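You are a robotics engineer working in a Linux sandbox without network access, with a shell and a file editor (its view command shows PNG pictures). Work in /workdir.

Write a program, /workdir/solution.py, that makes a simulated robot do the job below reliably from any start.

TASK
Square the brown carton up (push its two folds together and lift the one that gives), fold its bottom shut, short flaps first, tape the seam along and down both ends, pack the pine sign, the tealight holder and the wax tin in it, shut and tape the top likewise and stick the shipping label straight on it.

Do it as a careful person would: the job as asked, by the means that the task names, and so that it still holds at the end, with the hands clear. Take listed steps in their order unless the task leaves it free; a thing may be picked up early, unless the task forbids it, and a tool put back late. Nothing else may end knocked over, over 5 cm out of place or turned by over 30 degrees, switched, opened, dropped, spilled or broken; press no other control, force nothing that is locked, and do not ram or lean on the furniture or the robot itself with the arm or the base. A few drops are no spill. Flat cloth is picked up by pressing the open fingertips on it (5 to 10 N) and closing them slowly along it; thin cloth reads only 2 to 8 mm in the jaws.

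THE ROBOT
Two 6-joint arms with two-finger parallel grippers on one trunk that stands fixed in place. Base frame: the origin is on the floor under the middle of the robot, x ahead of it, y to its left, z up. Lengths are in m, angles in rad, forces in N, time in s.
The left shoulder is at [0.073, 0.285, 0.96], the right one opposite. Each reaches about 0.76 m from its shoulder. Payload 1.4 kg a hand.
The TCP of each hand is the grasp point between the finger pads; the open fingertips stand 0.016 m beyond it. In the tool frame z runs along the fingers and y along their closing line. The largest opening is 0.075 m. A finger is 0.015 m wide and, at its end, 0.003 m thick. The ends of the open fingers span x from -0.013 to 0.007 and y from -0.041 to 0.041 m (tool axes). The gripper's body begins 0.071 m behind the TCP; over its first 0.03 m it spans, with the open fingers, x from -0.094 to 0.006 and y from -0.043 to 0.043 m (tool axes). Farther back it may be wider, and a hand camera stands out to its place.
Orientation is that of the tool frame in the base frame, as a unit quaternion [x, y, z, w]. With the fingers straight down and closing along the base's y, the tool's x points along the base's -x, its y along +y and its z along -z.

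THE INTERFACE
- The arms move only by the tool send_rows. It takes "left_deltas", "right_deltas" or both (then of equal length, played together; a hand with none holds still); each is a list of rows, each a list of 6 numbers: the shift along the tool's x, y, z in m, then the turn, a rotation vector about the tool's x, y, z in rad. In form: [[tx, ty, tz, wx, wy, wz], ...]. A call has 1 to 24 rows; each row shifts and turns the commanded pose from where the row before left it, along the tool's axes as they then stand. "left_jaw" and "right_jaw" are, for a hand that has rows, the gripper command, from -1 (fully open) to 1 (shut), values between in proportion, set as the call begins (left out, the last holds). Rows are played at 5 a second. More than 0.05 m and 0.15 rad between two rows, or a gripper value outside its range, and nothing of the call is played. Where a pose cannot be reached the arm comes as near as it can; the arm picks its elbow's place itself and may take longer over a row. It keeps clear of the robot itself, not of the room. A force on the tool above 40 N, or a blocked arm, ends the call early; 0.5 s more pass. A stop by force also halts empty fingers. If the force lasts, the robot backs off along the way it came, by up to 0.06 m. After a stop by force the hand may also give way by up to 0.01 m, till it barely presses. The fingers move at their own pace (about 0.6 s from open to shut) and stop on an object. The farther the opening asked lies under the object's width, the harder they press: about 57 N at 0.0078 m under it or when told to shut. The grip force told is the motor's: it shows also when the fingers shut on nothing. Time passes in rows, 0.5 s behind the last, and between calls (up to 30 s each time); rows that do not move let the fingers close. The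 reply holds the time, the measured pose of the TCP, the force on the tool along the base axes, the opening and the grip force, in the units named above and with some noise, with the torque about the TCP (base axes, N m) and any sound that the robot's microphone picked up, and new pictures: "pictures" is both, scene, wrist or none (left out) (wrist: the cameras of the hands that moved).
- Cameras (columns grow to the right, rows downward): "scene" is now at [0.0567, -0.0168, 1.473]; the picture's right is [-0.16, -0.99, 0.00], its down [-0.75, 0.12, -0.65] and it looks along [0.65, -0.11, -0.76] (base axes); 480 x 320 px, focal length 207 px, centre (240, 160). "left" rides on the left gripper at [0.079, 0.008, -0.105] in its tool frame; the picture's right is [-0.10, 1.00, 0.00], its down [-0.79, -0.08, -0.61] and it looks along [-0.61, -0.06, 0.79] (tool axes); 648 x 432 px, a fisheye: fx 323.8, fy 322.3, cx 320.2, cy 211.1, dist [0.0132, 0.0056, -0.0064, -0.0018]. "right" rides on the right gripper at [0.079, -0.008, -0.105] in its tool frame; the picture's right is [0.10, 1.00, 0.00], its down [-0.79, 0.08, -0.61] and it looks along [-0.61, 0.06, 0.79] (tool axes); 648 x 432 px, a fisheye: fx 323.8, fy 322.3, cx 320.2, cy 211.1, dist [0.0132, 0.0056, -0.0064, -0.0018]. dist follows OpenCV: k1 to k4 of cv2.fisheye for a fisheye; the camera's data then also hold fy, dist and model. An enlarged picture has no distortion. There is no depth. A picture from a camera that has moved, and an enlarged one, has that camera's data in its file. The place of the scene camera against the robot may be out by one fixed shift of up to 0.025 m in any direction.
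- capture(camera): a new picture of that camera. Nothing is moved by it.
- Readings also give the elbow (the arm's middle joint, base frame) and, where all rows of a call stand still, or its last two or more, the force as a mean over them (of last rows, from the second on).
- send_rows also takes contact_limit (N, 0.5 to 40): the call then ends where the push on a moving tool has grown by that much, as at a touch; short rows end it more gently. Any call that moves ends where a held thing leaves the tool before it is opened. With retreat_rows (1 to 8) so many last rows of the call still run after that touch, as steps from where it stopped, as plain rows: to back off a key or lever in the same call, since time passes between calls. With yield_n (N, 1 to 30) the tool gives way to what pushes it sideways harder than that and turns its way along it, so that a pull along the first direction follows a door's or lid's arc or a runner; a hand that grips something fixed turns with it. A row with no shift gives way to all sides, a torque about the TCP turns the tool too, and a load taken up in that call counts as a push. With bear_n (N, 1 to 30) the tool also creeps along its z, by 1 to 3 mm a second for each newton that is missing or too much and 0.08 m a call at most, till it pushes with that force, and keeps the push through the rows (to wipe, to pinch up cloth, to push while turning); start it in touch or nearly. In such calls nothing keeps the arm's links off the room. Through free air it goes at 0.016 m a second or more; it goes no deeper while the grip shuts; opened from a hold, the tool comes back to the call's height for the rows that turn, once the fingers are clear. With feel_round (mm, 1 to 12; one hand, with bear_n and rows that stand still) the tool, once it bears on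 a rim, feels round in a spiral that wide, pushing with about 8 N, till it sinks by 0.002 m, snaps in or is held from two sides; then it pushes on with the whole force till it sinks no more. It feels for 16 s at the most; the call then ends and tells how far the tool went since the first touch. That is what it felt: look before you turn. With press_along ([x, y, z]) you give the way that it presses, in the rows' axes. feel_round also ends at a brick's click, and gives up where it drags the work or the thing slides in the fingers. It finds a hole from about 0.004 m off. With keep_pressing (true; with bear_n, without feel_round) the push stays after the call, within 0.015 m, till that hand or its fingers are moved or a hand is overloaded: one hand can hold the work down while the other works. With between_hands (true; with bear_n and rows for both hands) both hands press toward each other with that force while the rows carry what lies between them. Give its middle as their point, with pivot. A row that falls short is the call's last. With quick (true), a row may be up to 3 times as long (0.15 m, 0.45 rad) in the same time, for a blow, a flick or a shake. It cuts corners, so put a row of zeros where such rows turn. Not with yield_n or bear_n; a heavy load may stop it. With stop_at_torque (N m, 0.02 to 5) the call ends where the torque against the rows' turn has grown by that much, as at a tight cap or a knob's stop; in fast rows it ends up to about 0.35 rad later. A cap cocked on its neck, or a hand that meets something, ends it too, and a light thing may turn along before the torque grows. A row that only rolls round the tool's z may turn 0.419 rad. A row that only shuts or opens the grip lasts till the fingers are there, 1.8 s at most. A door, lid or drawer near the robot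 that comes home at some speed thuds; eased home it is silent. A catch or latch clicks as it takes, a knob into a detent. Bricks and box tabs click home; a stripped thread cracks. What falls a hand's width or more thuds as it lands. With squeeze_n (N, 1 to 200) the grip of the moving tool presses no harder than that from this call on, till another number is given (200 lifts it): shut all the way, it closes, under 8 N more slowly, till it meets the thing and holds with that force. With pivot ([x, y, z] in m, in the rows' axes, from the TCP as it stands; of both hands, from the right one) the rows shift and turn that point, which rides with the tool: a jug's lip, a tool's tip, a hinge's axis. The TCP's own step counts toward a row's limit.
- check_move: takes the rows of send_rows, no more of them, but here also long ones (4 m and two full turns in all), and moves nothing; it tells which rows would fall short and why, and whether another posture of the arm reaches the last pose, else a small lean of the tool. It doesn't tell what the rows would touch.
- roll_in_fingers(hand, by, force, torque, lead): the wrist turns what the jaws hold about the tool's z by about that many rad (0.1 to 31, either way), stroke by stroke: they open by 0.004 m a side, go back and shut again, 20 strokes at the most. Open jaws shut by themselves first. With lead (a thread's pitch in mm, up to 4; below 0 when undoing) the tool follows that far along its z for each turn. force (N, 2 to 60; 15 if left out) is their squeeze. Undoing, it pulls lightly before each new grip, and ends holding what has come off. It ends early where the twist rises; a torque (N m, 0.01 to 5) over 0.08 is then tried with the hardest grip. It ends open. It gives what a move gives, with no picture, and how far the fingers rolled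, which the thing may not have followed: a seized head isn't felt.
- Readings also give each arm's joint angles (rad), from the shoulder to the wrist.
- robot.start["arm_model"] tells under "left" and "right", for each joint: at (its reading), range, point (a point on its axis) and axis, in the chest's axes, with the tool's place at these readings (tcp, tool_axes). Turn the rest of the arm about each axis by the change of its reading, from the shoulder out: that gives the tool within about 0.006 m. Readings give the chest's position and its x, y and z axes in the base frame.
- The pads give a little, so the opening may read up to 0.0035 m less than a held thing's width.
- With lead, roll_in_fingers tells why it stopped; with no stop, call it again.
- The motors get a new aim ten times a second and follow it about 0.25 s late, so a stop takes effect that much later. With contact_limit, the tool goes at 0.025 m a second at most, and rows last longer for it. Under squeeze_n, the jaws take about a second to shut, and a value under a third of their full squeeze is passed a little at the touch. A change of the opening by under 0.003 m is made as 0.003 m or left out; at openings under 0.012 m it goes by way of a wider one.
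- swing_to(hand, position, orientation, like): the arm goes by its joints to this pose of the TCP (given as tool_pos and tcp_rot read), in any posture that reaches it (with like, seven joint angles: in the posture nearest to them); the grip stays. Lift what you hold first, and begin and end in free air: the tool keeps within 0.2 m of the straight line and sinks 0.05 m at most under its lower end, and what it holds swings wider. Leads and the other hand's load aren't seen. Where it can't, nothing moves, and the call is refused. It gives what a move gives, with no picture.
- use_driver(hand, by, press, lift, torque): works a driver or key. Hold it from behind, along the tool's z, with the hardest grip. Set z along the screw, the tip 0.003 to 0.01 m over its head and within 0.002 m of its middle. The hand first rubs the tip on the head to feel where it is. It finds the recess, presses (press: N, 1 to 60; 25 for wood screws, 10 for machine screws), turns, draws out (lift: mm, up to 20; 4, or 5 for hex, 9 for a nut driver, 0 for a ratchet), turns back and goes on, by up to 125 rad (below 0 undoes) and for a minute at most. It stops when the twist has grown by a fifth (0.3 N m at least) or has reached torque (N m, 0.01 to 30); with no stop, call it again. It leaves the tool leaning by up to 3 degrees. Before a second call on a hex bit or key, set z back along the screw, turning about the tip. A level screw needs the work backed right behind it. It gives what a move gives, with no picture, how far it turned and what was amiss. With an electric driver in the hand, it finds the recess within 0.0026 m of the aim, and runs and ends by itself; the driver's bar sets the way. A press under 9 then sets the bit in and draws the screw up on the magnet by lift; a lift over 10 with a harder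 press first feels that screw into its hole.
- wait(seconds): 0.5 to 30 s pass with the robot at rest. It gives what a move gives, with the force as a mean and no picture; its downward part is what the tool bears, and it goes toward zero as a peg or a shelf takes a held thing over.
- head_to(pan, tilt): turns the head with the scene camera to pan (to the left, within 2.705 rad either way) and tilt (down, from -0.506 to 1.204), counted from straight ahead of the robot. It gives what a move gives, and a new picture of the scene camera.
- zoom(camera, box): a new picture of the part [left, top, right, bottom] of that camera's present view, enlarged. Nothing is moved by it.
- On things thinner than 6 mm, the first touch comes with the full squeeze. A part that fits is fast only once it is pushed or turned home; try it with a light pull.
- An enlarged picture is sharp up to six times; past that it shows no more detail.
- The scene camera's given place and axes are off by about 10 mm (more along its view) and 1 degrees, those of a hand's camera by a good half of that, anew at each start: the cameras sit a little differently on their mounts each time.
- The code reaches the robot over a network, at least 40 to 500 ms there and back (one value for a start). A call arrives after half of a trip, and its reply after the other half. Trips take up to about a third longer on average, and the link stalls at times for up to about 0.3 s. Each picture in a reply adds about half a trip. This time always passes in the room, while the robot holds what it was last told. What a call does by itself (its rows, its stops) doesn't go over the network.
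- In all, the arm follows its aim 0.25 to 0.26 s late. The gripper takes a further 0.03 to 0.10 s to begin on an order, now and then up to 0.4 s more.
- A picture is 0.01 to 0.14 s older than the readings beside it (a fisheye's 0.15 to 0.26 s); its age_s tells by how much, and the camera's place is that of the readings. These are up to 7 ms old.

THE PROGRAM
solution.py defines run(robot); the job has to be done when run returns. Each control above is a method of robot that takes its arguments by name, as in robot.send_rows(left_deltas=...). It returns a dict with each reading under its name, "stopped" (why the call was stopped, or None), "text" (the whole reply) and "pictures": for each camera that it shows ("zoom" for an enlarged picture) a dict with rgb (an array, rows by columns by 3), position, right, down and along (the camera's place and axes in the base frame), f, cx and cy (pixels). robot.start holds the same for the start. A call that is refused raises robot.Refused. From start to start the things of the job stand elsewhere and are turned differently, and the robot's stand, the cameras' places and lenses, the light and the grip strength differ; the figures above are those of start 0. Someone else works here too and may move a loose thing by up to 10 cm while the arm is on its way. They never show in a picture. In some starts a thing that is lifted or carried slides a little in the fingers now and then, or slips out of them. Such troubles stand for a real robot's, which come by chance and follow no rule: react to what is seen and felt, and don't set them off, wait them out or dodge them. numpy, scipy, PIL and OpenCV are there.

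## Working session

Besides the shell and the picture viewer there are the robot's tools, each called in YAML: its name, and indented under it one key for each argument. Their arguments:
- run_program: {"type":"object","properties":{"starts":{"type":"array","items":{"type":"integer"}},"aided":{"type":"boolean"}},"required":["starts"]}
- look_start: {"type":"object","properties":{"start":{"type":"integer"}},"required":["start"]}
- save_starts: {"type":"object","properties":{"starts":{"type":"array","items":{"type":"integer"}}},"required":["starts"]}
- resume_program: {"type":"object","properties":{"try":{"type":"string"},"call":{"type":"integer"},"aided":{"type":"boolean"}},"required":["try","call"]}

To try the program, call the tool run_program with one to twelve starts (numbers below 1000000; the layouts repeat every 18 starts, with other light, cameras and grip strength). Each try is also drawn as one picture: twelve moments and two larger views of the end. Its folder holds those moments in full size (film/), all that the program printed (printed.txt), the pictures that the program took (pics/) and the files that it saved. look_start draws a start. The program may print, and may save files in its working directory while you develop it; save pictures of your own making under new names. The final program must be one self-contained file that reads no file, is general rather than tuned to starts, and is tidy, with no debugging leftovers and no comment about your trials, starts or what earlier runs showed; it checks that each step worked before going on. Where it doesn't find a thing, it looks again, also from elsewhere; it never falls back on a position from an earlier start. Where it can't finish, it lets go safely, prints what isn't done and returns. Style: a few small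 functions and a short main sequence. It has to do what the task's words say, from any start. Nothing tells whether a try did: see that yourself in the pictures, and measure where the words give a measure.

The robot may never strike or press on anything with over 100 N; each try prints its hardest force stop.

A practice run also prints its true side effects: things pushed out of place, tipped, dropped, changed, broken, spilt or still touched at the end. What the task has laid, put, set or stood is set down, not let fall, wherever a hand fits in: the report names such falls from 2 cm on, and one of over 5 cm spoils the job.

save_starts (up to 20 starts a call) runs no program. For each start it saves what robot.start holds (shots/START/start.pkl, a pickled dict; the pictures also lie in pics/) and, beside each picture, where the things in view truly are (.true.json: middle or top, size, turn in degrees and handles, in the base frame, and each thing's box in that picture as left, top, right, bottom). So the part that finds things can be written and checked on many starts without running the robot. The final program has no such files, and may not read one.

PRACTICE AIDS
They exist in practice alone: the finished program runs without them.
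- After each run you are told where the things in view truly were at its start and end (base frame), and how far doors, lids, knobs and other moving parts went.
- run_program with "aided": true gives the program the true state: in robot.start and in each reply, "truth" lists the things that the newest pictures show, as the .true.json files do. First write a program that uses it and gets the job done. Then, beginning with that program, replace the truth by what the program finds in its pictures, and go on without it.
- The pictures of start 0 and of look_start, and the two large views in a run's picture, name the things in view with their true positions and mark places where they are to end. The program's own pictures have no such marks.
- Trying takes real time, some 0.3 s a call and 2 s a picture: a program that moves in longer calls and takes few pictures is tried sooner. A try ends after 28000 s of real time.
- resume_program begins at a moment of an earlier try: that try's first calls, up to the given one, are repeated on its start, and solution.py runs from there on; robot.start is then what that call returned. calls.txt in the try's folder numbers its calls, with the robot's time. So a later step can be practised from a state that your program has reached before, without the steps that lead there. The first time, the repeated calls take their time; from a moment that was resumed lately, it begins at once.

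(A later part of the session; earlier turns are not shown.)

```bash
cd /workdir && cat src/d_find.py src/d_gauge.py src/d_head.py
```

```text
# ---------------------------------------------------------------- finding the things

BLACK_BOARD, RED_BOARD = (0.33, 0.28, 0.015), (0.2, 0.26, 0.015)
LABEL_HEIGHT = BOARD + 0.075
PLATE_EDGE = np.array([0.156, -0.25, 0.893])
COLOUR_AND_SWING = {'pine sign': ('wood', 90), 'tealight holder': ('walnut', 45), 'wax tin': ('green', 0)}
MOUNT_SPREAD = 0.01


def standing(x, size, foot):
    return Block(np.array([x[0], x[1], foot + size[2] / 2]), yawed(x[2]), np.array(size) / 2)


def slab(size, foot):
    """The shape, by (x, y, yaw), of a block that stands at height foot."""
    return lambda x: solid(box_faces(standing(x, size, foot)))


def square(middle, axes, side):
    return np.array([(middle - axes @ [side / 2, side / 2, 0], side * axes[:, 0], side * axes[:, 1])])


def good_shape(name, foot):
    def shape(x):
        block = standing(x, GOODS[name], foot)
        top = block.middle + block.half[2] * UP
        if name == 'wax tin':
            rim, height = ring(top, block.axes, 0.028, 16), 2 * block.half[2] * UP
            wall = np.concatenate([ring(top, block.axes, 0.027, 16), np.tile(-height, (16, 1, 1))], 1)
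            return np.vstack([wall, square(top, block.axes, 0.039)]), np.vstack([rim, rim - [height, ZERO]])
        return solid(box_faces(block), ring(top, block.axes, 0.0204) if name == 'tealight holder' else NOTHING)
    return shape


def gun_shape(gun):
    def top(point, z):
        return gun.roller + gun.axes @ (point + z * UP)

    handle = box_faces(Block(top(np.array([-0.231, 0.033, 0]), 0), gun.axes, np.array([0.064, 0.01, 0.018])))
    rings = [ring(top(point, z), gun.axes, radius)
             for point, z, radius in ((ROLL, 0.026, 0.053), (ROLL, 0.026, 0.0375), (ROLL, 0.029, 0.0145), (ZERO, 0.0275, ROLLER))]
    return np.vstack([handle, square(top(ROLL, 0.026), gun.axes, 0.04)]), np.vstack([sides(handle), *rings])


def lying_gun(x):
    """The gun on its board, by (x, y, yaw) of its roll."""
    return Gun(np.array([x[0], x[1], BOARD + 0.029]) - yawed(x[2]) @ ROLL, yawed(x[2]))


def hanging_label(x):
    """The label's shape by (x, y, yaw, z) of its held end, and by how it is rolled, is pitched and droops."""
    axes = yawed(x[2]) @ turn(AHEAD, x[4])
    runs, width = [LABEL[0] / 3 * axes @ turn(LEFT, x[5] + k * x[6])[:, 0] for k in (0, 0.7, 1)], LABEL[1] * axes[:, 1]
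    corners = np.cumsum([x[[0, 1, 3]] - width / 2, *runs[:2]], 0)
    faces = np.array([(corner, run, width) for corner, run in zip(corners, runs)])
    return faces, sides(faces)[[*range(7), 11]]


def leaflet(x):
    axes = yawed(x[2]) @ turn(LEFT, 30.5)
    return Block(on_table(x) + axes @ [0.1, 0, 0.154], axes, np.array([0.1, 0.211, 0.151]))


def leaflet_shape(x):
    return NO_FACES, sides(box_faces(leaflet(x))[3:4])


def plate_shape(x):
    return NO_FACES, np.array([(PLATE_EDGE, 0.35 * LEFT)])


def carton_of(box, x):
    return box._replace(foot=on_table(x), yaw=x[2], skew=x[3], flaps=tuple(x[4:]))


def carton_shape(box):
    """The carton's shape by (x, y, yaw, skew, four flaps)."""
    return lambda x: solid(carton_of(box, x).faces())


def carton_numbers(box):
    return np.array([*box.foot[:2], box.yaw, box.skew, *box.flaps])


def fit(view, shape, colour, guess, reach, swing):
    """(x, y, yaw) of a thing of a known shape and colour."""
    paint = view.paint(colour)
    x = view.search(shape, np.array(guess, float), paint, reach, swing, max(0.004, reach / 8))[0]
    x = view.search(shape, x, paint, max(0.006, reach / 8), min(swing, 4), 0.003, 2)[0]
    return view.refine(shape, x, [0.01, 0.01, 3])


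def fit_carton(view, box, reach=0.024, swing=10, stiff=False):
    """The carton near a guess; a stiff one keeps its skew and its flaps."""
    shape, paint = carton_shape(box), view.paint('card')

    def varied(x, index, values):
        return [np.concatenate([x[:index], [value], x[index + 1:]]) for value in values]

    def sharpness(x):
        return view.match(Sketch(shape(x), view.eye), paint * (box.turns == LYING), 1)[0]

    shears, folds = (box.turns in ways and not (stiff or box.taped) for ways in ((LYING, BOTTOM_UP), (BOTTOM_UP, UPRIGHT)))
    x = view.search(shape, carton_numbers(box), paint, reach, swing, 0.008 if reach < 0.05 else 0.012)[0]
    if shears:
        skews = (FLAT, 13, 22, 32, 43, 54, 65, 75, 83, 90, 98, 108) if box.turns == LYING else (25, 35, 45, 55, 65, 75, 82, 90, 98, 110)
        tries = varied(x, 3, [skew for skew in skews if abs(skew - box.skew) < 25])
        x = max((view.search(shape, t, paint, 0.016, 0 if box.turns == LYING else 5) for t in tries), key=lambda found: found[1])[0]
    x = view.search(shape, x, paint, 0.008, 4, 0.004, 2)[0]
    spread = [0.01, 0.01, 3, *np.where([shears and x[3] > FLAT] + [folds] * 4, 4, 1e-3)]
    x = view.refine(shape, x, spread)
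    if shears and box.turns == LYING and x[3] > 50:
        skews = np.add.outer([x[3], 180 - x[3]], np.arange(-9, 10, 1.5)).flat
        x = max((t + np.pad(0.15 * (cos(t[3]) - cos(x[3])) * yawed(x[2])[:2, 1], (0, 6)) for t in varied(x, 3, skews)), key=sharpness)
    elif folds:
        for index, (guess, most) in enumerate(zip(box.flaps, (97, 97) if min(box.flaps[:2]) > 40 else (97, 97, 112, 112)), 4):
            x = max(varied(x, index, range(-45, most, 3)), key=lambda t: sharpness(t) - 0.0006 * min(abs(t[index] - guess), 35))
    return carton_of(box, view.refine(shape, x, spread, (2, 2)))


def fit_held_gun(view, gun, grip):
    """The gun near a guess, which is off mainly by a turn about the grip; its red hub leads the way."""
    def turned(x):
        spin = Rot.from_rotvec(x[3:]).as_matrix()
        return Gun(grip + x[:3] + spin @ (gun.roller - grip), spin @ gun.axes)

    spread, hub = np.repeat([0.003, 0.05], 3), view.project(view.peak('red', gun.hub[2], 0.05, gun.hub, (0.05, 0.05)))
    x = spread * least_squares(lambda x: [*(view.project(turned(spread * x).hub) - hub), *x], np.zeros(6)).x
    return turned(view.refine(lambda x: gun_shape(turned(x)), x, spread, (6, 4, 3, 2)))


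def plate_offset(view):
    """How far ahead of its place the edge of the robot's own plate seems to lie."""
    offsets = np.arange(-0.05, 0.05, 0.001)
    grid = PLATE_EDGE + offsets[:, None, None] * AHEAD + np.linspace(0, 0.35, 30)[:, None] * LEFT
    return offsets[np.cumsum(view.sample(view.colour('grey'), view.project(grid)).mean(1) - 0.6).argmax()]


def calibrate(sights, mount):
    """The camera's mount that fits best to things of known size and height; a sight is (view, shape, (x, y, yaw))."""
    numbers = np.concatenate([mount / MOUNT_SPREAD, np.zeros(3 * len(sights))])

    def shapes(numbers):
        for (view, shape, x), change in zip(sights, numbers[6:].reshape(-1, 3)):
            view.remount(numbers[:6] * MOUNT_SPREAD)
            yield view, shape(x + change * [0.05, 0.05, 5])

    for reach in (6, 5, 4, 3, 2, 2):
        misses = [view.sightings(shape, reach, 0.008) for view, shape in shapes(numbers)]
        numbers = adjust(lambda numbers: np.concatenate([miss(shape) for miss, (_, shape) in zip(misses, shapes(numbers))]), numbers)
    return numbers[:6] * MOUNT_SPREAD


# ---------------------------------------------------------------- gauging the arms

FAULT_SPREAD = np.array([0.011, 0.014, 0.014, 0.09, 0.02, 0.035, 0.02, 0.015, 0.005])
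CAMERA_AT, CAMERA_SIGHT = np.array([0.079, 0, -0.105]), unit([-0.45, 0, 0.89])
Shot = namedtuple('Shot', 'hand q at head_rays hand_rays')


def gauging_poses(arms, hand, count=12):
    """Postures, as unlike as can be, in which the hand's camera faces the leaflet."""
    sheet = arms.things['leaflet']
    q = arms.chance.uniform(LOW + 0.2, HIGH - 0.2, (300000, 6))
    tcp, axes, _ = chain(hand, q)
    sight = sheet.middle - 0.1 * sheet.axes[:, 0] - tcp - axes @ CAMERA_AT
    q = q[(np.abs((tcp - [0.38, 0.08 * SIDE[hand], 0.94]) / [0.13, 0.23, 0.11]).max(1) < 1) & (axes[:, 2, 2] < 0.1) & (norm(sight) < 0.55)
          & ((unit(sight) * (axes @ CAMERA_SIGHT)).sum(1) > cos(33)) & (unit(sight) @ sheet.axes[:, 0] > cos(55))]
    q = q[arms.clearance(arms.arm[hand].balls(q)) > 0.04]
    chosen = [0]
    while len(chosen) < count:
        chosen.append(norm(q[:, None] - q[chosen]).min(1).argmax())
    q = q[chosen][np.argsort(q[chosen, 5])]
    return [Pose(tcp, axes, ZERO, ZERO) for tcp, axes in zip(*chain(hand, q)[:2])]


def on_page(sheet, spots):
    """Points on the leaflet's face, by millimetres from a corner."""
    return sheet.middle + (0.001 * spots - [0.23, 0.17]) @ sheet.axes[:, 1:].T - 0.1 * sheet.axes[:, 0]


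def marks(rgb, project, sheet):
    """Striking points of the leaflet as a picture shows it, and their descriptions."""
    pixels = project(on_page(sheet, np.stack(np.meshgrid(np.arange(460), np.arange(340)), -1))).astype(np.float32)
    page = cv2.remap(cv2.cvtColor(rgb, cv2.COLOR_RGB2GRAY), pixels, None, cv2.INTER_LINEAR)
    spots, looks = cv2.SIFT_create(contrastThreshold=0.012).detectAndCompute(cv2.GaussianBlur(page, (0, 0), 1), None)
    return np.array([spot.pt for spot in spots]), looks


def hand_shot(hand, q, picture, head, head_marks, sheet):
    """The rays from the head, and from the hand's camera in the tool's axes, to the same points of the leaflet."""
    def fisheye(points):
        d = (points - picture['position']) @ np.column_stack([picture[k] for k in ('right', 'down', 'along')])
        off = np.minimum(1.5, np.arctan2(norm(d[..., :2]), d[..., 2]))[..., None]
        bent = off * np.polyval([*picture['dist'][::-1], 1], off ** 2)
        return [picture['cx'], picture['cy']] + bent * unit(d[..., :2]) * [picture['f'], picture['fy']] - 0.5

    (spots, looks), (tcp, axes, _) = marks(picture['rgb'], fisheye, sheet), chain(hand, q, AS_TOLD)
    expect(len(spots) > 12, 'the leaflet is not in view')
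    pairs = np.array([(spots[a.queryIdx], head_marks[0][a.trainIdx])
                      for a, b in cv2.BFMatcher().knnMatch(looks, head_marks[1], k=2) if a.distance < 0.8 * b.distance])
    expect(len(pairs) > 12, 'the leaflet is not in view')
    pairs = pairs[cv2.findHomography(pairs[:, 0], pairs[:, 1], cv2.RANSAC, 2.0)[1][:, 0] > 0]
    expect(len(np.unique(pairs[:, 1].round(-1), axis=0)) > 12, 'the leaflet is not in view')
    seen, known = on_page(sheet, pairs[np.linspace(0, len(pairs) - 1, 32).astype(int)]).swapaxes(0, 1)
    return Shot(hand, q + sag(hand, q), (picture['position'] - tcp) @ axes, unit(known - head.eye), unit(seen - picture['position']) @ axes)


def arm_faults(shots, eye, sheet):
    """The faults of both arms that bring the shots into line, and by how many pixels they then still miss.
    The leaflet and the hands' cameras may be a little off as well."""
    groups = [Shot(*map(np.array, zip(*(shot for shot in shots if shot.hand == hand)))) for hand in SIDE]

    def misses(x):
        normal, found = unit(sheet.axes @ [1, 0.01 * x[0], 0.015 * x[1]]), []
        depth = (sheet.middle - 0.1 * sheet.axes[:, 0] - eye) @ normal + 0.003 * x[2]
        for hand, shot, own in zip(SIDE, groups, x[3:].reshape(2, -1)):
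            tcp, axes, _ = chain(hand, shot.q, FAULT_SPREAD * own[:9])
            points = eye + shot.head_rays * depth / (shot.head_rays @ normal)[..., None]
            rays = unit((points - tcp[:, None]) @ axes - (shot.at + 0.004 * own[9:12])[:, None])
            found.append(324 * (rays @ Rot.from_rotvec(0.006 * own[12:]).as_matrix() - shot.hand_rays))
        return np.concatenate(found).reshape(-1, 3)

    def weighed(x, scale):
        miss = misses(x)
        return np.concatenate([(miss / (1 + (norm(miss)[:, None] / scale) ** 2) ** 0.35).ravel() / 3.5, x])

    x = np.zeros(33)
    for scale in (30, 8, 3):
        x = least_squares(weighed, x, args=[scale]).x
    return FAULT_SPREAD * x[3:].reshape(2, -1)[:, :9], np.median(norm(misses(x)))


class Eyes:
    """The head camera, and what is known of the things on the table."""

    def __init__(self, robot, arms):
        self.robot, self.arms, self.things = robot, arms, arms.things
        self.mount, self.whole, self.site = np.zeros(6), None, None
        self.box, self.or_else, self.lying_gun, self.gun_places = Carton(on_table([0.4, 0]), 0, LYING, FLAT), [], None, {}

    def hidden(self, with_load=True):
        return np.vstack([self.arms.body(hand)[:None if with_load else BODY_BALLS] for hand in SIDE])

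    def overview(self):
        self.whole = View(self.robot.head_to(pan=0, tilt=1.0)['pictures']['scene'], self.mount, None, self.hidden())
        return self.whole

    def look(self, point, size, with_load=True):
        """An enlarged picture that reaches size up and down from a point."""
        half = min(160, size * self.whole.focal / ((point - self.whole.eye) @ self.whole.axes[:, 2])) * np.array([1.5, 1])
        middle = np.clip(self.whole.project(point), half, [480, 320] - half)
        reply = self.robot.zoom(camera='scene', box=[int(v) for v in (*(middle - half), *(middle + half))])
        hidden = self.hidden(with_load)
        return View(reply['pictures']['zoom'], self.mount, self.whole, hidden[norm(hidden[:, :3] - self.whole.eye) < norm(point - self.whole.eye) + size / 2])

    def board(self, name, size, colour, near, swing):
        middle = self.whole.peak(colour, BOARD, 0.22, near, (0.28, 0.32))
        view, shape = self.look(middle, 0.24), slab(size, TABLE)
        x = fit(view, shape, colour, [*middle[:2], 0], 0.08, swing)
        if view.quality(shape(x), colour)[1] > 0.08:
            self.things[name] = standing(x, size, TABLE)
        expect(name in self.things, f'the {name} is not found')
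        return view, shape, x

    def take_stock(self):
        """Find everything anew; gives the sights that the camera can be checked by."""
        self.overview()
        sights = [self.board('black board', BLACK_BOARD, 'black', (0.5, 0.38), 30),
                  self.board('red board', RED_BOARD, 'maroon', (0.45, -0.4), 90),
                  self.find_carton(self.whole.peak('card', TABLE + 0.03, 0.25, (0.42, 0), (0.25, 0.4)))]
        middle, board = self.box.middle, self.things['black board']
        self.things['feeder'] = Block(board.middle + board.axes @ [0.083, 0.072, 0.045], board.axes, np.array([0.069, 0.06, 0.0375]))
        self.things['leaflet'] = leaflet(fit(self.whole, leaflet_shape, 'grey', [middle[0] + 0.2, middle[1], 0], 0.13, 5))
        self.gun()
        return sights

    def survey(self):
        """Find the things, and how the camera sits: by the things' sizes and by the robot's own plate."""
        self.mount[0] -= plate_offset(self.overview())
        self.mount = calibrate(self.take_stock() + [(self.whole, plate_shape, ZERO)], self.mount)
        self.take_stock()

    def gauge_arms(self):
        """The arms are not quite where they read. Find their faults from how their cameras and the head see the leaflet."""
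        arms, sheet = self.arms, self.things['leaflet']
        head = self.look(sheet.middle - 0.1 * sheet.axes[:, 0], 0.2)
        sheet = leaflet(head.refine(leaflet_shape, [*(sheet.middle - sheet.axes @ [0.1, 0, 0.154])[:2], yaw_of(sheet.axes[:, 0])], [0.01, 0.01, 3]))
        head_marks, shots = marks(head.picture['rgb'], head.project, sheet), []
        for hand in SIDE:
            for pose in gauging_poses(arms, hand):
                with contextlib.suppress(Trouble):
                    arms.travel(**{hand: pose})
                    arms.reply = self.robot.wait(seconds=0.5)
                    picture = self.robot.capture(camera=hand)['pictures'][hand]
                    shots.append(hand_shot(hand, arms.angles(hand), picture, head, head_marks, sheet))
            arms.park(hand)
            expect(sum(shot.hand == hand for shot in shots) >= 7, f'the {hand} hand does not see the leaflet')
        faults, miss = arm_faults(shots, head.eye, sheet)  # DEV print('gauge', len(shots), round(miss, 2), np.degrees(faults[:, :6]).round(1).tolist(), (1000 * faults[:, 6:]).round().tolist())
        expect(miss < 2.5, 'the arms are not gauged')
        self.mount[1] -= faults[:, 7].mean()
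        faults[:, 7] -= faults[:, 7].mean()
        for hand, fault in zip(SIDE, faults):
            q = solve(hand, arms.aim(hand).tcp, arms.aim(hand).axes)[0]
            FAULTS[hand] = fault
            arms.arm[hand].aim = Pose(*chain(hand, q)[:2], ZERO, ZERO)

    def foresee(self, **changes):
        self.box = self.box._replace(**changes)
        self.things['carton'] = self.box.block()

    def shows_carton(self, view, box, plainly):
        shown, edges, colour = view.quality(solid(box.faces()), 'card')
        return shown > 0.25 and (edges > 0.16 and colour > 0.25 or not plainly and edges > 0.085 and colour > 0.5)

    def carton_place(self):
        """The carton, when only its place can have changed."""
        return self.carton(stiff=True)

    def carton(self, stiff=False, **changes):
        """The carton, looked for where it should be after the given changes, and then around there."""
        self.foresee(**changes)
        view = self.look(self.box.block().middle, 0.19)
        box = fit_carton(view, self.box, stiff=stiff)
        if np.abs(np.subtract(box.flaps, self.box.flaps)).max() > 25:
            box = fit_carton(view, box._replace(skew=self.box.skew))
        if self.shows_carton(view, box, True):
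            self.foresee(**box._asdict())
        else:
            self.find_carton(self.box.middle, box)
        return self.box

    def find_carton(self, middle, *likely):
        """Look for the carton in a wide picture, in each of the ways that it may lie."""
        view, found = self.look(middle, 0.27), list(likely)
        for box in (self.box, *self.or_else):
            for skew in {LYING: (FLAT, 32, 54, 83), BOTTOM_UP: (90, 45)[:1 + (max(box.flaps) < 30)]}.get(box.turns, [90]):
                guess = box._replace(foot=on_table(middle), skew=skew)
                found.append(fit_carton(view, guess._replace(foot=2 * guess.foot - on_table(guess.middle)), 0.11, 40))
            found.append(fit_carton(view, box))
        box = max(found, key=lambda box: view.merit(solid(box.faces()), 'card') * (1.15 if any(box is other for other in likely) else 1))
        expect(self.shows_carton(view, box, False), 'the carton is not found')
        self.box = box
        self.foresee()
        return view, lambda x: solid(box._replace(foot=on_table(x), yaw=x[2], skew=FLAT).faces()), carton_numbers(box)[:3]

    def good(self, name):
        """One of the goods, looked for around where it was, then all over the right half of the table."""
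        board = self.things['red board']
        was, (colour, swing) = self.things.get(name, board), COLOUR_AND_SWING[name]
        for middle, reach in ((was.middle, 0.11), (board.middle, 0.2), (board.middle + 0.25 * LEFT, 0.2)):
            view = self.look(middle, reach + 0.05)
            x = fit(view, good_shape(name, BOARD), colour, [*middle[:2], yaw_of(was.axes[:, 0])], reach, swing)
            foot = BOARD if board.gap(on_table(x) + 0.005 * UP) < 0 else TABLE
            x = fit(view, good_shape(name, foot), colour, x, 0.016, min(swing, 5))
            shown, edges, coloured = view.quality(good_shape(name, foot)(x), colour)  # DEV overlay(view, '%s q%.2f %.2f %.2f' % (name, shown, edges, coloured), good_shape(name, foot)(x))
            if shown > 0.3 and edges > 0.15 and coloured > 0.33:
                self.things[name] = standing(x, GOODS[name], foot)
                return self.things[name]
        raise Trouble(f'the {name} is not found')

    def label(self):
        """The label on its feeder; its x points away from the robot."""
        was, shape = self.things.get('label', self.things['feeder']), slab(LABEL, LABEL_HEIGHT)
        view = self.look(was.middle, 0.15)
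        x = fit(view, shape, 'white', [*view.peak('white', LABEL_HEIGHT, 0.07, was.middle, (0.11, 0.11))[:2], yaw_of(was.axes[:, 0])], 0.024, 15)
        shown, edges, coloured = view.quality(shape(x), 'white')  # DEV overlay(view, 'label q%.2f %.2f %.2f' % (shown, edges, coloured), shape(x)); print('label', x)
        expect(shown > 0.3 and edges > 0.15 and coloured > 0.5, 'the label is not found')
        self.things['label'] = standing(x, LABEL, LABEL_HEIGHT)
        return self.things['label']

    def held_label(self, tcp, axes):
        """The middle of the hanging label's free end, and the way that it points."""
        view, edge = self.look(tcp + 0.05 * axes[:, 2], 0.11, with_load=False), tcp - 0.004 * axes[:, 2]
        x = np.array([*edge[:2], yaw_of(axes[:, 2]), edge[2], 0, -np.degrees(np.arcsin(axes[2, 2])), 20])
        x = view.search(hanging_label, x, view.paint('white'), 0.02, 10, 0.004)[0]
        x = view.refine(hanging_label, x, [0.01, 0.01, 4, 0.003, 3, 5, 10], (8, 6, 3, 2))
        shown, edges, coloured = view.quality(hanging_label(x), 'white')  # DEV overlay(view, 'held q%.2f %.2f %.2f' % (shown, edges, coloured), hanging_label(x)); print('held label', x, self.th().get('shipping label'))
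        expect(edges > 0.15 and coloured > 0.4, 'the label is not seen in the hand')
        start, run = hanging_label(x)[1][-1]
        return start + run / 2, x[2]

    def stuck_label(self, place):
        """By how much the label that lies near a place on the carton is askew."""
        view, shape = self.look(place, 0.12), slab(LABEL, place[2] - 0.002)
        x = fit(view, shape, 'white', [*place[:2], self.box.yaw + 90], 0.04, 20)  # DEV overlay(view, 'stuck q%.2f %.2f %.2f' % view.quality(shape(x), 'white'), shape(x)); print('stuck', np.round(1000 * (x[:2] - place[:2])), round(x[2] - 90 - self.box.yaw, 1), self.th().get('shipping label'))
        expect(view.quality(shape(x), 'white')[2] > 0.5, 'the label is not on the carton')
        return x[2] - 90 - self.box.yaw

    def foresee_gun(self, gun):
        self.lying_gun, self.things['gun'] = gun, gun.block()

    def gun(self):
        """The lying gun, looked for where it should be and by its red hub."""
        def shape(x):
            return gun_shape(lying_gun(x))

        board = self.things['black board'].middle
        view = self.look(board, 0.22)
        found = [fit(view, shape, 'red', [*view.peak('red', BOARD + 0.055, 0.075, board, (0.28, 0.28))[:2], 0], 0.009, 180)]
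        if self.lying_gun:
            known = np.array([*self.lying_gun.hub[:2], yaw_of(self.lying_gun.axes[:, 0])])
            found += [known, fit(view, shape, 'red', known, 0.012, 5)]
        x = max(found, key=lambda x: view.merit(shape(x), 'red'))
        expect(view.quality(shape(x), 'red')[1] > 0.14, 'the tape gun is not found')
        self.foresee_gun(lying_gun(x))
        return self.lying_gun

    def held_gun(self, guess):
        view = self.look(guess.roller + guess.axes @ [-0.1, 0.03, 0], 0.14, with_load=False)
        gun = fit_held_gun(view, guess, self.arms.where('left', ZERO))
        expect(self.arms.gap('left') > 0.012 and view.quality(gun_shape(gun), 'red')[2] > 0.25, 'the tape gun is not seen in the hand')
        return gun
```

```bash
cd /workdir && cat src/e_square.py src/f_turn.py src/g_flaps.py
```

```text
# ---------------------------------------------------------------- squaring up


def aimed(box, ahead=0, aside=0, spin=0):
    """Fingers down, then pointed ahead and to the left by so many degrees."""
    return box.axes @ turn(AHEAD, aside) @ turn(LEFT, -ahead) @ down(spin)


def approach(arms, look, poses, **how):
    """Bring hands to their poses before a thing, and follow it if it has been moved meanwhile."""
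    thing = look()
    for limit in (0.015, 0.02, 0.025, 0.025):
        goals = poses(thing)
        arms.travel(**goals, **how)
        thing = look()
        if all(norm(pose.point - goals[hand].point) < limit for hand, pose in poses(thing).items()):
            return thing
    raise Trouble('it does not stay in its place')


def board_gaps(arms, box):
    corners = box.corners() * [1, 1, 0] + (TABLE + 0.007) * UP
    return [arms.things[name].gap(corners).min() for name in ('black board', 'red board', 'leaflet')]


def fold_room(arms, box):
    """How much room the flat carton has, and the hands on the table beside its folds."""
    beside = box.foot + np.outer([HALF_LENGTH + 0.03, -0.295], box.along) + 0.007 * UP
    gaps = [arms.things[name].gap(beside).min() for name in ('black board', 'red board')]
    hands = {hand: [Pose(point - 0.017 * SIDE[hand] * box.along - 0.012 * box.across, aimed(box, 0, lean))]
             for hand, point, lean in zip(SIDE, beside, (-22, 43))}
    return min(0.015, *gaps, *board_gaps(arms, box), arms.room(['carton'], **hands) + 0.01)


def lay_out(arms, eyes):
    """Drag the flat carton to the nearest place where both folds are free and in easy reach."""
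    def hands(box, height=0.0, force=0.0):
        axes = {hand: aimed(box, np.interp(box.foot[0], [0.33, 0.45], [3, 18]), -15 * SIDE[hand]) for hand in SIDE}
        return {hand: Pose(box.foot + ahead * box.across + s * box.along + (0.008 + height) * UP, axes[hand], -force * UP)
                for hand, s in (('left', 0.05), ('right', -0.2))}

    def at(x, y):
        return box._replace(foot=on_table([x, y]), yaw=0)

    box = eyes.box
    goal = at(*best(lambda *place: fold_room(arms, at(*place)) - 0.02 * norm(at(*place).foot - eyes.site),
                    eyes.site[0] + np.arange(-0.01, 0.05, 0.01), np.arange(-0.1, 0.2, 0.005)))
    ahead = max(0, 0.335 - min(box.foot[0], goal.foot[0]))
    for _ in range(4):
        if abs(box.foot[0] - goal.foot[0]) < 0.03 and abs(box.yaw) < 9 and fold_room(arms, box) > fold_room(arms, goal) - 0.008:
            return
        box = approach(arms, eyes.carton_place, lambda box: hands(box, 0.035), opening=0)
        arms.move(step=0.012, rest=1, **in_step(hands(box), hands(box, 0, 8), hands(goal, 0, 8)))
        for _ in range(2):
            for hand in SIDE:
                arms.trim(hand, AHEAD, LEFT)
            arms.move(rest=1, **hands(goal, 0, 8))
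        arms.move(step=0.015, **in_step(hands(goal, 0, 2), hands(goal, 0.05)))
        box = eyes.carton(foot=goal.foot, yaw=0)


def push_folds(arms, eyes, slant):
    """Push the two folds together and lift the one that gives, till the carton leans the other way.
    Lying flat, it opens only when pushed just between its layers: one right finger rests on the table,
    and the hand's slant sets the edge of the other at that height."""
    def hands(box, skew, force=0.0, lean=22, out=0.0, height=0.0, press=0.0):
        box = box._replace(foot=box.foot - 0.012 * box.across)
        fixed, gives = box.foot + HALF_LENGTH * box.along + CARD * UP, box.fold(skew)
        way, ahead = unit(gives - fixed), np.interp(skew, [20, 70], [0, 12])
        return dict(left=Pose(fixed + out * box.along + (level['left'] + height) * UP, aimed(box, ahead, -lean),
                              force * way * [1, 1, 0.3] - press * UP, TIP - 0.003 * LEFT),
                    right=Pose(gives - out * box.along + (level['right'] + height) * UP, aimed(box, ahead, slant),
                               -force * way - press * UP, TIP + 0.0065 * LEFT))

    def push(*stages, rest=2):
        arms.move(step=0.006, rest=rest, **in_step(*(hands(box, *stage) for stage in stages)))
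        return arms.span()

    def release(skew, lean):
        arms.move(step=0.012, **in_step(*(hands(box, a, 0, lean) for a in np.linspace(skew, start, 5)), hands(box, start, 0, lean, 0.025, 0.05)))

    flat = eyes.box.skew < 15
    start, slant, level = (FLAT, slant, dict(left=0, right=0)) if flat else (eyes.box.skew, 10, dict(left=0, right=-0.02))
    box = approach(arms, eyes.carton_place, lambda box: hands(box, start, 0, 22, 0.013, 0.03), opening=dict(left=0, right=0.007))
    push((start, 0, 22, 0.013, -0.007), rest=1)
    level = {hand: level[hand] - 0.007 - arms.lag(hand)[2] * (flat or hand == 'left') for hand in SIDE}  # DEV print('level', level, arms.gap('right'))
    span = push((start, 0, 22, 0.013, 0, 2.5 * flat), (start, 0, 22, -0.003, 0, 2.5 * flat), (start, 5, 22, -0.003, 0, 2.5 * flat))
    for skew, force, least, most in ((FLAT, 9, -1, 0.012), (9, 12, -1, 0.012), (11, 17, -1, 0.012), (13, 20, -1, 0.012), (28, 19, 0.004, 0.03), (45, 13, 0.006, 1)) if flat else ((start, 8, -1, 1), (max(45, start), 11, -1, 1)):
        span, before = push((skew, force)), span  # DEV log(arms, 'span %d %d %.1f %.1f %s %s' % (skew, force, 1000 * span, 1000 * (before - span), fmt(1000 * arms.lag('left')), fmt(1000 * arms.lag('right'))))
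        if not least < before - span < most:
            push((skew, 6))
            return release(skew, 22)
    box = eyes.carton(skew=45)
    push((60, 8))
    box = box._replace(foot=box.foot + min(0, leaning_place(arms, box) - box.foot[1]) * box.along)
    push((62, 6))
    box = eyes.carton(foot=box.foot + arms.lag('right') * [0, -1, 0], skew=62)
    level['left'] = arms.where('left')[2] - TABLE - CARD
    push((65, 6), (78, 5, 28), (90, 4, 35), (100, 4, 42), (110, 4, 50), (124, 4, 55), rest=15)
    start = 60
    release(124, 45)
    eyes.foresee(skew=75)


def at_fold(hand, box, style, out=0.0, height=0.0, force=0.0):
    """The shut fingers at the lying carton's lower fold; style: how far they point ahead and inward."""
    outward, axes = SIDE[hand] * box.along, aimed(box, style[0], -SIDE[hand] * style[1])
    return Pose(box.foot + (HALF_LENGTH + CARD + out) * outward + (0.006 + height) * UP, axes, -force * outward)


def room_at_fold(arms, hand, box):
    return min(0.02, arms.room(['carton'], **{hand: [at_fold(hand, box, (10, 48), out, 0.015 + out / 2) for out in (0, 0.04, 0.08)]}))


def leaning_place(arms, box):
    """How far to the side the carton is leant over: where both hands have room beside it."""
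    def merit(y):
        return sum(room_at_fold(arms, hand, box._replace(foot=on_table([box.foot[0], y]))) for hand in SIDE) - 0.02 * y

    return max(np.arange(-0.09, 0.06, 0.01), key=merit)


def press_over(arms, eyes):
    """Lean the carton over as far as its folds go, from where it springs back to square.
    The right fingers sit astride the upper fold and bear down on it, so that the carton does not slide."""
    def astride(box, skew, force=0.0, rest=90):
        slant, moment = np.interp(skew, [60, 139], [40, 20]), 0.55 * np.clip((skew - rest) / 48, 0, 1)
        push = (moment / 0.15 + force * cos(skew)) / sin(skew) * box.along - force * UP
        point = box.fold(skew) + (0.04 * sin(skew + slant) - CARD) / sin(skew) * box.along + CARD * UP
        return Pose(point, aimed(box, 8, slant), push if force else ZERO, TIP + 0.02 * LEFT)

    def stop(box, *how):
        return at_fold('left', box, (10, 48), *how)

    box = approach(arms, eyes.carton_place, lambda box: dict(left=stop(box, 0.02, 0.02), right=astride(box, box.skew).back(0.055)), opening=dict(left=0, right=0.04))
    arms.move(step=0.007, rest=1, left=stop(box, 0.002), right=astride(box, box.skew).back(-0.002))
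    arms.move(step=0.007, **in_step(*(dict(left=stop(box, 0, 0, 1), right=astride(box, skew, 6, box.skew)) for skew in np.linspace(box.skew, 105, 4))))
    arms.move(step=0.015, left=[stop(box, 0.05, 0.02), stop(box, 0.11, 0.05)])
    arms.move(step=0.007, rest=10, right=[astride(box, skew, 6, box.skew) for skew in (115, 127, 139)])
    arms.move(step=0.01, right=[astride(box, skew, 5) for skew in (125, 112, 104)] + [astride(box, 96), astride(box, 92).back(0.07)])
    eyes.foresee(skew=90)


def square_up(arms, eyes):
    for slant in (38, 33, 43, 38, 28, 48, 35, 41, 38):
        skew = eyes.carton().skew
        if abs(skew - 90) < 8:
            return
        if skew < 15:
            lay_out(arms, eyes)
        if skew < 55:
            push_folds(arms, eyes, slant)
        else:
            press_over(arms, eyes)
    raise Trouble('the carton is not square')


# ---------------------------------------------------------------- moving and tipping the carton


def leaning(hand, box, tilt, toward, spin=0):
    """Fingers at the hand's end of the carton: tilted from level toward ahead (0) or down (90), and spun about their length."""
    inward, lean = -SIDE[hand] * box.along, cos(toward) * box.across - sin(toward) * UP
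    return frame(cos(tilt) * inward + sin(tilt) * lean, lean) @ yawed(spin)


def touching(point, normal, axes, force=0.0):
    """The leading edge of the fingertips on a surface, pressing on it."""
    return Pose(point, axes, -force * normal, np.array([np.interp(normal @ axes[:, 0], [-0.1, 0.1], [0.005, -0.011]), 0, 0.015]))


def on_end(hand, box, point, style, out=0.0, force=0.0):
    """The open jaws astride the end wall's edge: one finger's pad on that wall, across from a point in the carton's middle plane."""
    outward, pad = SIDE[hand] * box.along, np.array([-0.003, -0.0375 * sin(style[2]), 0.016])
    return Pose(point + (HALF_LENGTH + CARD + out) * outward, leaning(hand, box, *style), -force * outward, pad)


def shift(arms, eyes, foot, yaw):
    """Take the carton between the hands and bring it to a place: a lying one by its lower folds, else by its end walls."""
    def hand_at(hand, box, style, out=0.0, force=0.0, lift=0.0):
        if lying:
            return at_fold(hand, box, style, out, (0.003 if hand == 'left' else 0.02) + out / 2, force)
        return on_end(hand, box, box.middle + (lift + 0.022) * UP, style, out, force)

    def hands(box, *how):
        return {hand: hand_at(hand, box, styles[hand], *how) for hand in SIDE}

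    def room(hand, style):
        return min(0.012, arms.room(['carton'], opening, **{hand: [hand_at(hand, b, style, out) for b in (box, goal) for out in (0, 0.05)]}))

    box, goal = eyes.box, eyes.box._replace(foot=foot, yaw=yaw)
    lying = box.turns in (LYING, LYING_TAPED)
    opening, squeeze, choices = (0, 5, ((10, 0, -12, -24), (45, 38))) if lying else (0.075, 7, ((30, 38), (70, 85, 58), (90, -90)))
    styles = {hand: best(lambda *style: room(hand, style), *choices) for hand in SIDE}  # DEV print(styles, [round(float(room(h, styles[h])), 3) for h in SIDE])
    box = approach(arms, eyes.carton_place, lambda box: hands(box, 0.04), opening=opening)
    arms.move(step=0.01, rest=1, **hands(box, 0.012))
    for hand in SIDE:
        arms.trim(hand, box.across, UP)
    arms.move(step=0.007, rest=1, **in_step(hands(box, -0.003), hands(box, 0, squeeze)))
    way = [box._replace(foot=box.foot + k * (foot - box.foot), yaw=box.yaw + k * (yaw - box.yaw)) for k in (0, 0.33, 0.67, 1)]
    arms.move(step=0.012, rest=1, **in_step(*(hands(b, 0, squeeze, 0.012) for b in way)))
    for hand in SIDE:
        arms.trim(hand, goal.across)
    arms.move(step=0.006, rest=1, **hands(goal, 0, squeeze, -0.002))
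    arms.move(step=0.012, **in_step(hands(goal), hands(goal, 0.02), hands(goal, 0.05, 0, 0.015)))
    eyes.foresee(foot=foot, yaw=yaw)


def slide(arms, eyes, foot, yaw):
    """Bring the carton to a place, unless it is there."""
    for _ in range(4):
        box = eyes.carton()
        if norm(box.foot - foot) < 0.025 and abs(box.yaw - yaw) < 6:
            return
        shift(arms, eyes, foot, yaw)
    raise Trouble('the carton does not stay where it is brought')


def on_upper_flap(box, site, style, angle, lift=0.0):
    """The left hand on the lying carton's upper flap, as the carton rises by angle on its far edge and comes to the site."""
    aside, tilt = style
    k, beyond = np.interp(angle, [25, 72], [0, 1]), LONG_HINGE + (CARD if box.taped else FLAP)
    axes = yawed((1 - k) * box.yaw)
    pivot = (1 - k) * (box.foot + beyond * box.across) + k * (site - (HALF_WIDTH + CARD) * AHEAD)
    edge = pivot + axes @ turn(LEFT, angle) @ [-LONG_HINGE - FLAP - beyond, aside, 2 * HALF_WIDTH + 1.5 * CARD] + lift * UP
    inward, along, normal = (axes @ turn(LEFT, np.interp(angle, [0, 25, 72, 90], [38, 38, 90, 95]))).T
    fingers = sin(tilt) * inward - cos(tilt) * along
    return Pose(edge + 0.028 * inward, frame(fingers, np.cross(normal, fingers)))


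def rising_style(arms, box, site):
    """The best way to stand the carton up from where it lies, and the room that it leaves."""
    def room(style):
        way = [on_upper_flap(box, site, style, angle, 0.01) for angle in (0, 25, 50, 72, 90)]
        return min(0.02, arms.room(['carton'], 0.05, left=[way[0].back(0.07).moved(0.01 * UP), *way]))

    style = max(((0.035, 40), (0.05, 40), (0.025, 30)), key=room)
    return style, room(style)


def lying_site(arms, eyes, box):
    """The nearest place where the lying carton leaves the left hand room at its open end."""
    def at(x, y, yaw):
        return box._replace(foot=on_table([x, y]), yaw=yaw)

    def merit(*place):
        black, red, leaflet = board_gaps(arms, at(*place))
        room = min(0.012, black + 0.005, red, leaflet + 0.004, room_at_fold(arms, 'right', at(*place)),
                   rising_style(arms, at(*place), eyes.site)[1] - 0.008)
        return room - 0.02 * norm(at(*place).foot - box.foot) - 0.00005 * abs(place[2] - box.yaw)

    return at(*best(merit, eyes.site[0] + np.arange(-0.02, 0.07, 0.02), eyes.site[1] + np.arange(-0.12, 0.01, 0.03), (0, -10, -20)))


def stand_up(arms, eyes):
    """Hook the lying carton's upper flap, pinch it as the carton rises on its far edge, and stand it on that end."""
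    def pinch(box, *how):
        return on_upper_flap(box, eyes.site, style, *how)

    arms.park('right')
    style = rising_style(arms, eyes.carton(), eyes.site)[0]  # DEV print(rising_style(arms, eyes.box, eyes.site))
    box = approach(arms, eyes.carton_place, lambda box: dict(left=pinch(box, 0, 0.02).back(0.07)), opening=0.075)
    arms.move(step=0.012, left=[pinch(box, 0, 0.02), pinch(box, 0, 0.007)])
    arms.grip(left=0.026)
    arms.move(step=0.012, left=[pinch(box, angle) for angle in (8, 16, 22)])
    arms.move(rest=3, opening=0, left=pinch(box, 25))
    expect(0.0005 < arms.gap('left') < 0.008, 'the flap is not between the fingers')
    stood = Carton(eyes.site, 0, box.turns + 1)
    eyes.or_else = [box, stood]
    arms.move(step=0.015, rest=1, left=[pinch(box, *how) for how in ((35, 0.01), (47, 0.02), (60, 0.02), (72, 0.025))])
    arms.trim('left')
    arms.move(step=0.008, rest=1, left=[pinch(box, *how) for how in ((78, 0.018), (85, 0.01), (90, 0))])
    arms.grip(left=0.04)
    arms.move(step=0.02, left=[pinch(box, 90, lift) for lift in (0.02, 0.07)])
    eyes.foresee(**stood._asdict())


def tipping(hand, box, foot, style, k, lift=0.0, out=0.0, force=0.0):
    """A hand on the standing carton's end wall, when the carton is part k of the way to lying at foot."""
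    start, end = box.middle - 0.04 * box.across + 0.008 * UP, foot + 0.008 * AHEAD + (HALF_WIDTH + CARD + 0.04) * UP
    return on_end(hand, box, start + k * (end - start) + lift * UP, np.add(style, [0, 70 * k, 0]), out, force)


def tipping_styles(arms, box, foot):
    """The best way for each hand to lay the carton down, and the room that they leave."""
    def room(hand, style):
        way = [tipping(hand, box, foot, style, *how) for how in ((0, 0, 0.04), (0, 0), (0.5, 0.075), (1, 0.065), (1, -0.005), (1, 0, 0.04))]
        return min(0.012, arms.room(['carton'], 0.075, **{hand: way}))

    styles = {hand: best(lambda *style: room(hand, style), (26, 32, 20), (35, 25, 45, 15), (90, -90)) for hand in SIDE}
    return styles, min(room(*item) for item in styles.items())


def lay_down(arms, eyes):
    """Bring the taped carton to where the hands have room, lift it by its ends, turn it onto its far side and set it down."""
    def standing_at(x):
        return eyes.box._replace(foot=on_table([x, foot[1]]), yaw=0)

    def merit(x):
        return min(tipping_styles(arms, standing_at(x), foot)[1], board_gaps(arms, standing_at(x))[2] - 0.01) - 0.02 * x

    def hands(box, *how):
        return {hand: tipping(hand, box, foot, styles[hand], *how) for hand in SIDE}

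    foot = lying_site(arms, eyes, eyes.box._replace(turns=LYING_TAPED, yaw=0)).foot
    slide(arms, eyes, standing_at(*best(merit, eyes.site[0] + np.arange(0, 0.07, 0.015))).foot, 0)
    styles = tipping_styles(arms, eyes.box, foot)[0]  # DEV print(tipping_styles(arms, eyes.box, foot))
    box = approach(arms, eyes.carton_place, lambda box: hands(box, 0, 0, 0.045), opening=0.075)
    arms.move(step=0.01, rest=1, **hands(box, 0, 0, 0.012))
    for hand in SIDE:
        arms.trim(hand, box.across, UP)
    arms.move(step=0.006, rest=2, **in_step(hands(box, 0, 0, -0.004), hands(box, 0, 0, 0, 9)))
    eyes.or_else = [box, box._replace(foot=foot, turns=LYING_TAPED)]
    for stages in (((0.08, 0.025), (0.25, 0.052), (0.5, 0.07)), ((0.8, 0.07), (1, 0.06))):
        arms.move(step=0.01, **in_step(*(hands(box, k, lift, 0, 10) for k, lift in stages)))
        expect(arms.span() > 0.197, 'the carton has slipped from between the hands')
    arms.move(step=0.005, rest=1, **hands(box, 1, -0.008, 0, 6))
    arms.move(step=0.012, **in_step(hands(box, 1), hands(box, 1, 0.005, 0.05)))
    eyes.foresee(foot=foot, turns=LYING_TAPED)


def turn_to(arms, eyes, turns):
    for _ in range(8):
        box = eyes.carton()
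        if box.turns == turns:
            return
        if box.turns == LYING and abs(box.skew - 90) > 12:
            square_up(arms, eyes)
        elif box.turns == BOTTOM_UP:
            lay_down(arms, eyes)
        else:
            place = lying_site(arms, eyes, box)
            if rising_style(arms, box, eyes.site)[1] < min(0.008, rising_style(arms, place, eyes.site)[1] - 0.008):
                shift(arms, eyes, place.foot, place.yaw)
            else:
                stand_up(arms, eyes)
    raise Trouble('the carton does not turn over')


def choose_site(arms, box):
    """Where the carton is to stand: in easy reach, clear of the leaflet, and with room for the right hand."""
    def merit(x, y):
        black, red, leaflet = np.min([board_gaps(arms, Carton(on_table([x, y]), yaw, UPRIGHT)) for yaw in (0, TAPING_YAW)], 0)
        return min(black, 0.02) + 2 * min(leaflet, 0.03) + 0.1 * min(red, 0.15) - 0.2 * abs(y - 0.03) - 0.1 * abs(x - 0.38)

    nearest = max(0.32, box.corners()[:, 0].min() + 0.085)
    return on_table(best(merit, nearest + np.arange(0, 0.07, 0.01), np.arange(-0.08, 0.12, 0.01)))


# ---------------------------------------------------------------- the flaps

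TAPING_YAW = -27


def on_flap(box, flap, angle, reach, out=0.0):
    """A point on a flap's outer face with the flap folded in by angle, the way to its free edge, and its normal."""
    side = 1 if flap in (NEAR, RIGHT_END) else -1
    if flap in (NEAR, FAR):
        inward, hinge = side * box.across, LONG_HINGE * UP - side * HALF_WIDTH * box.across
    else:
        inward, hinge = side * yawed(box.skew - 90) @ box.along, SHORT_HINGE * UP - side * HALF_LENGTH * box.along
    edgeward, normal = cos(angle) * UP + sin(angle) * inward, sin(angle) * UP - cos(angle) * inward
    return box.middle + hinge - CARD / 2 * inward + reach * edgeward + (0.002 + out) * normal, edgeward, normal


def ease_short_flaps(arms, eyes, foot, bends):
    """Pinch both short flaps, bring the carton to a place by them, lean it over if it is askew, and bend their
    stiff creases outward: pushed in unbent, they would fold the carton flat again."""
    def pinch(hand, box, angle, height=0.0):
        point, edgeward, normal = on_flap(box, LEFT_END if hand == 'left' else RIGHT_END, angle, 0.047, -0.002)
        across = SIDE[hand] * np.cross(normal, edgeward)
        edgeward = cos(max(angle, 0)) * edgeward + sin(max(angle, 0)) * normal
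        return Pose(point + height * edgeward, frame(sin(ahead) * across - cos(ahead) * edgeward, -across))

    def hands(box, angle=None, height=0.0):
        return {hand: pinch(hand, box, box.flaps[flap] if angle is None else angle, height) for hand, flap in (('left', LEFT_END), ('right', RIGHT_END))}

    ahead = np.interp(max(eyes.carton().foot[0], foot[0]), [0.33, 0.45], [18, 35])
    box = approach(arms, eyes.carton_place, lambda box: hands(box, None, 0.055), opening=0.05)
    arms.reach(**hands(box))
    arms.grip(left=0, right=0)
    expect(all(0.0005 < arms.gap(hand) < 0.008 for hand in SIDE), 'a short flap is not between the fingers')
    way = [box._replace(foot=box.foot + k * (foot - box.foot), yaw=(1 - k) * box.yaw, skew=box.skew + k * (90 - box.skew)) for k in (0.33, 0.67, 1)]
    arms.move(step=0.012, **in_step(*map(hands, way)))
    if box.skew < 86:
        for leans, rest in (((14, 28, 42, 55), 6), ((42, 28, 14, 0), 0)):
            arms.move(step=0.008, rest=rest, **in_step(*(hands(way[-1]._replace(yaw=-lean / 2, skew=90 + lean)) for lean in leans)))
    arms.move(step=0.006, rest=2, **in_step(*(hands(way[-1], angle, -0.004) for angle in np.linspace(0, bends[0], 5))))
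    arms.move(step=0.008, rest=1, **in_step(*(hands(way[-1], angle) for angle in np.linspace(*bends, 5))))
    arms.grip(left=0.03, right=0.03)
    arms.move(step=0.015, **hands(way[-1], bends[1], 0.06))
    eyes.foresee(foot=foot, yaw=0, skew=90, flaps=(*box.flaps[:2], min(bends[1], 0), min(bends[1], 0)))


def ease_bottom(arms, eyes):
    ease_short_flaps(arms, eyes, eyes.site, (-45, -6))


def fold_short_flaps(arms, eyes):
    """Bend both short flaps right down into the carton, so that they stay down when let go.
    The first push is brisk and made with spread fingers, so that the carton does not slip out sideways."""
    def finger(hand, box, angle, force=0.0, out=0.0):
        point, _, normal = on_flap(box, LEFT_END if hand == 'left' else RIGHT_END, angle, np.interp(angle, [0, 60, 150], [0.062, 0.055, 0.045]), out)
        tilt = np.interp(angle, [0, 60, 90, 135, 150, 180], [29, 41, 50, 58, 64, 89])
        return touching(point, normal, leaning(hand, box._replace(yaw=box.yaw + box.skew - 90), tilt, 90), force)

    def hands(box, *how):
        return {hand: finger(hand, box, *how) for hand in SIDE}

    for _ in range(4):
        box = eyes.carton()
        start = min(box.flaps[LEFT_END], box.flaps[RIGHT_END])
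        if start > 88:
            return
        if abs(box.skew - 90) > 6 and max(box.flaps) < 30:
            arms.withdraw(*SIDE, by=0.06)
            arms.park()
            ease_bottom(arms, eyes)
            continue
        start = min(start, 45)
        box = approach(arms, eyes.carton_place, lambda box: hands(box, start, 0, 0.025), opening=0.06)
        arms.reach(**hands(box, start, 0, 0.004))
        eyes.or_else = [box]
        box = box._replace(yaw=box.yaw + (box.skew - 90) / 2, skew=90)
        arms.move(step=0.045, **in_step(hands(box, (start + 62) / 2, 2.4), hands(box, 62, 4.5)))
        arms.move(step=0.01, opening=0, **in_step(*(hands(box, a, 3) for a in range(75, 151, 15))))
        for hand in SIDE:
            arms.move(step=0.01, rest=2, **{hand: [finger(hand, box, a, 4) for a in (165, 178)]})
            arms.move(step=0.012, **{hand: [finger(hand, box, a, 3) for a in (165, 150)]})
        arms.move(step=0.015, **in_step(*(hands(box, a) for a in (135, 120, 105, 90, 75)), hands(box, 45, 0, 0.035)))
        eyes.foresee(yaw=box.yaw, skew=90, flaps=(0, 0, 97, 97))
    raise Trouble('the short flaps do not stay down')


def on_seam(hand, box, along, across, force=0.0, height=0.0, toward=90):
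    point = box.top + along * box.along + across * box.across + height * UP
    return Pose(point, leaning(hand, box, 45, toward), -force * UP, np.array([0.003, 0, 0.016]))


def tow(arms, eyes):
    """Pinch the standing carton's far flap and slide the carton by it to where it is taped."""
    def pinch(box, force=ZERO, lift=0.0):
        point = on_flap(box, FAR, angle, 0.058 + lift, -0.002)[0] - 0.045 * box.along
        return Pose(point, turn(box.along, -angle) @ leaning('right', box, tilt, 90), force, ZERO)

    angle, tilt = eyes.box.flaps[FAR], np.interp(max(eyes.box.foot[0], eyes.site[0]), [0.37, 0.45], [42, 28])
    held = box = approach(arms, eyes.carton_place, lambda box: dict(right=pinch(box, lift=0.045)), opening=np.interp(angle, [20, 50], [0.05, 0.035]))
    arms.reach(right=pinch(box))
    arms.grip(right=0)
    expect(0.0005 < arms.gap('right') < 0.008, 'the far flap is not between the fingers')
    for _ in range(3):
        held = held._replace(foot=held.foot + eyes.site - box.foot, yaw=held.yaw + TAPING_YAW - box.yaw)
        arms.move(step=0.012, rest=1, right=pinch(held, -2 * UP))
        box = eyes.carton(stiff=True, foot=eyes.site, yaw=TAPING_YAW)
        if norm(box.foot - eyes.site) < 0.01 and abs(box.yaw - TAPING_YAW) < 3:
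            break
    arms.move(rest=3, opening=0.03, right=pinch(held))
    arms.move(step=0.015, right=pinch(held, lift=0.055))


def crease_long_flaps(arms, eyes):
    """Fold both long flaps down at once, so that the two pushes cancel. They spring back half way."""
    def finger(hand, box, angle, share=0.0, out=0.0, height=0.0):
        flap = NEAR if hand == 'left' else FAR
        point, _, normal = on_flap(box, flap, max(angle, box.flaps[flap]), 0.062, out + 0.004 * cos(angle) ** 2)
        along, toward = SIDE[hand] * np.interp(angle, [45, 90], [0, 0.025]), 45 + angle / 4 if hand == 'left' else 88
        force = share * np.clip((angle - box.flaps[flap]) / 5, 0, 7)
        return Pose(point + along * box.along + height * UP, leaning(hand, box, 42, toward), -force * normal, np.array([0, 0, 0.016]))

    def hands(box, *how):
        return {hand: finger(hand, box, *how) for hand in SIDE}

    box = approach(arms, eyes.carton_place, lambda box: hands(box, 0, 0, 0.025, 0.04), opening=0)
    arms.move(step=0.015, **hands(box, 0, 0, 0.025))
    arms.reach(**hands(box, 0, 0, 0.006))
    eyes.or_else = [box]
    arms.move(step=0.03, rest=1, **in_step(*(hands(box, angle, 1) for angle in (12, 24, 36, 52, 68))))
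    arms.move(step=0.008, rest=3, **in_step(*(hands(box, angle, 1) for angle in (80, 90))))
    box = box._replace(flaps=OPEN)
    arms.move(step=0.012, **in_step(hands(box, 75, 0.5), hands(box, 55), hands(box, 50, 0, 0.02, 0.03)))
    eyes.foresee(flaps=(50, 50, 92, 92))


def shut_long_flaps(arms, eyes):
    """Crease the long flaps, and hold them shut with the right hand, one finger on each, near the carton's end."""
    def fingers(box, *how):
        return on_seam('right', box, -0.072, 0, *how)

    for _ in range(5):
        box = eyes.carton()
        if norm(box.foot - eyes.site) > 0.025 or abs(box.yaw - TAPING_YAW) > 7:
            tow(arms, eyes)
        elif min(box.flaps[:2]) < 41:
            crease_long_flaps(arms, eyes)
        else:
            arms.park('left')
            box = approach(arms, eyes.carton_place, lambda box: dict(right=fingers(box, 0, 0.075)), opening=0.072)
            arms.reach(right=fingers(box, 0, 0.05))
            arms.move(step=0.008, right=[fingers(box, 2, 0.03), fingers(box, 8, 0.016)])
            arms.move(step=0.008, rest=1, opening=0.044, right=fingers(box, 16))
            arms.trim('right', box.across, box.along)
            arms.move(rest=2, right=fingers(box, 17))
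            return expect(min(eyes.carton(flaps=SHUT).flaps[:2]) > 75, 'the long flaps are not shut')
    raise Trouble('the long flaps are not creased')
```

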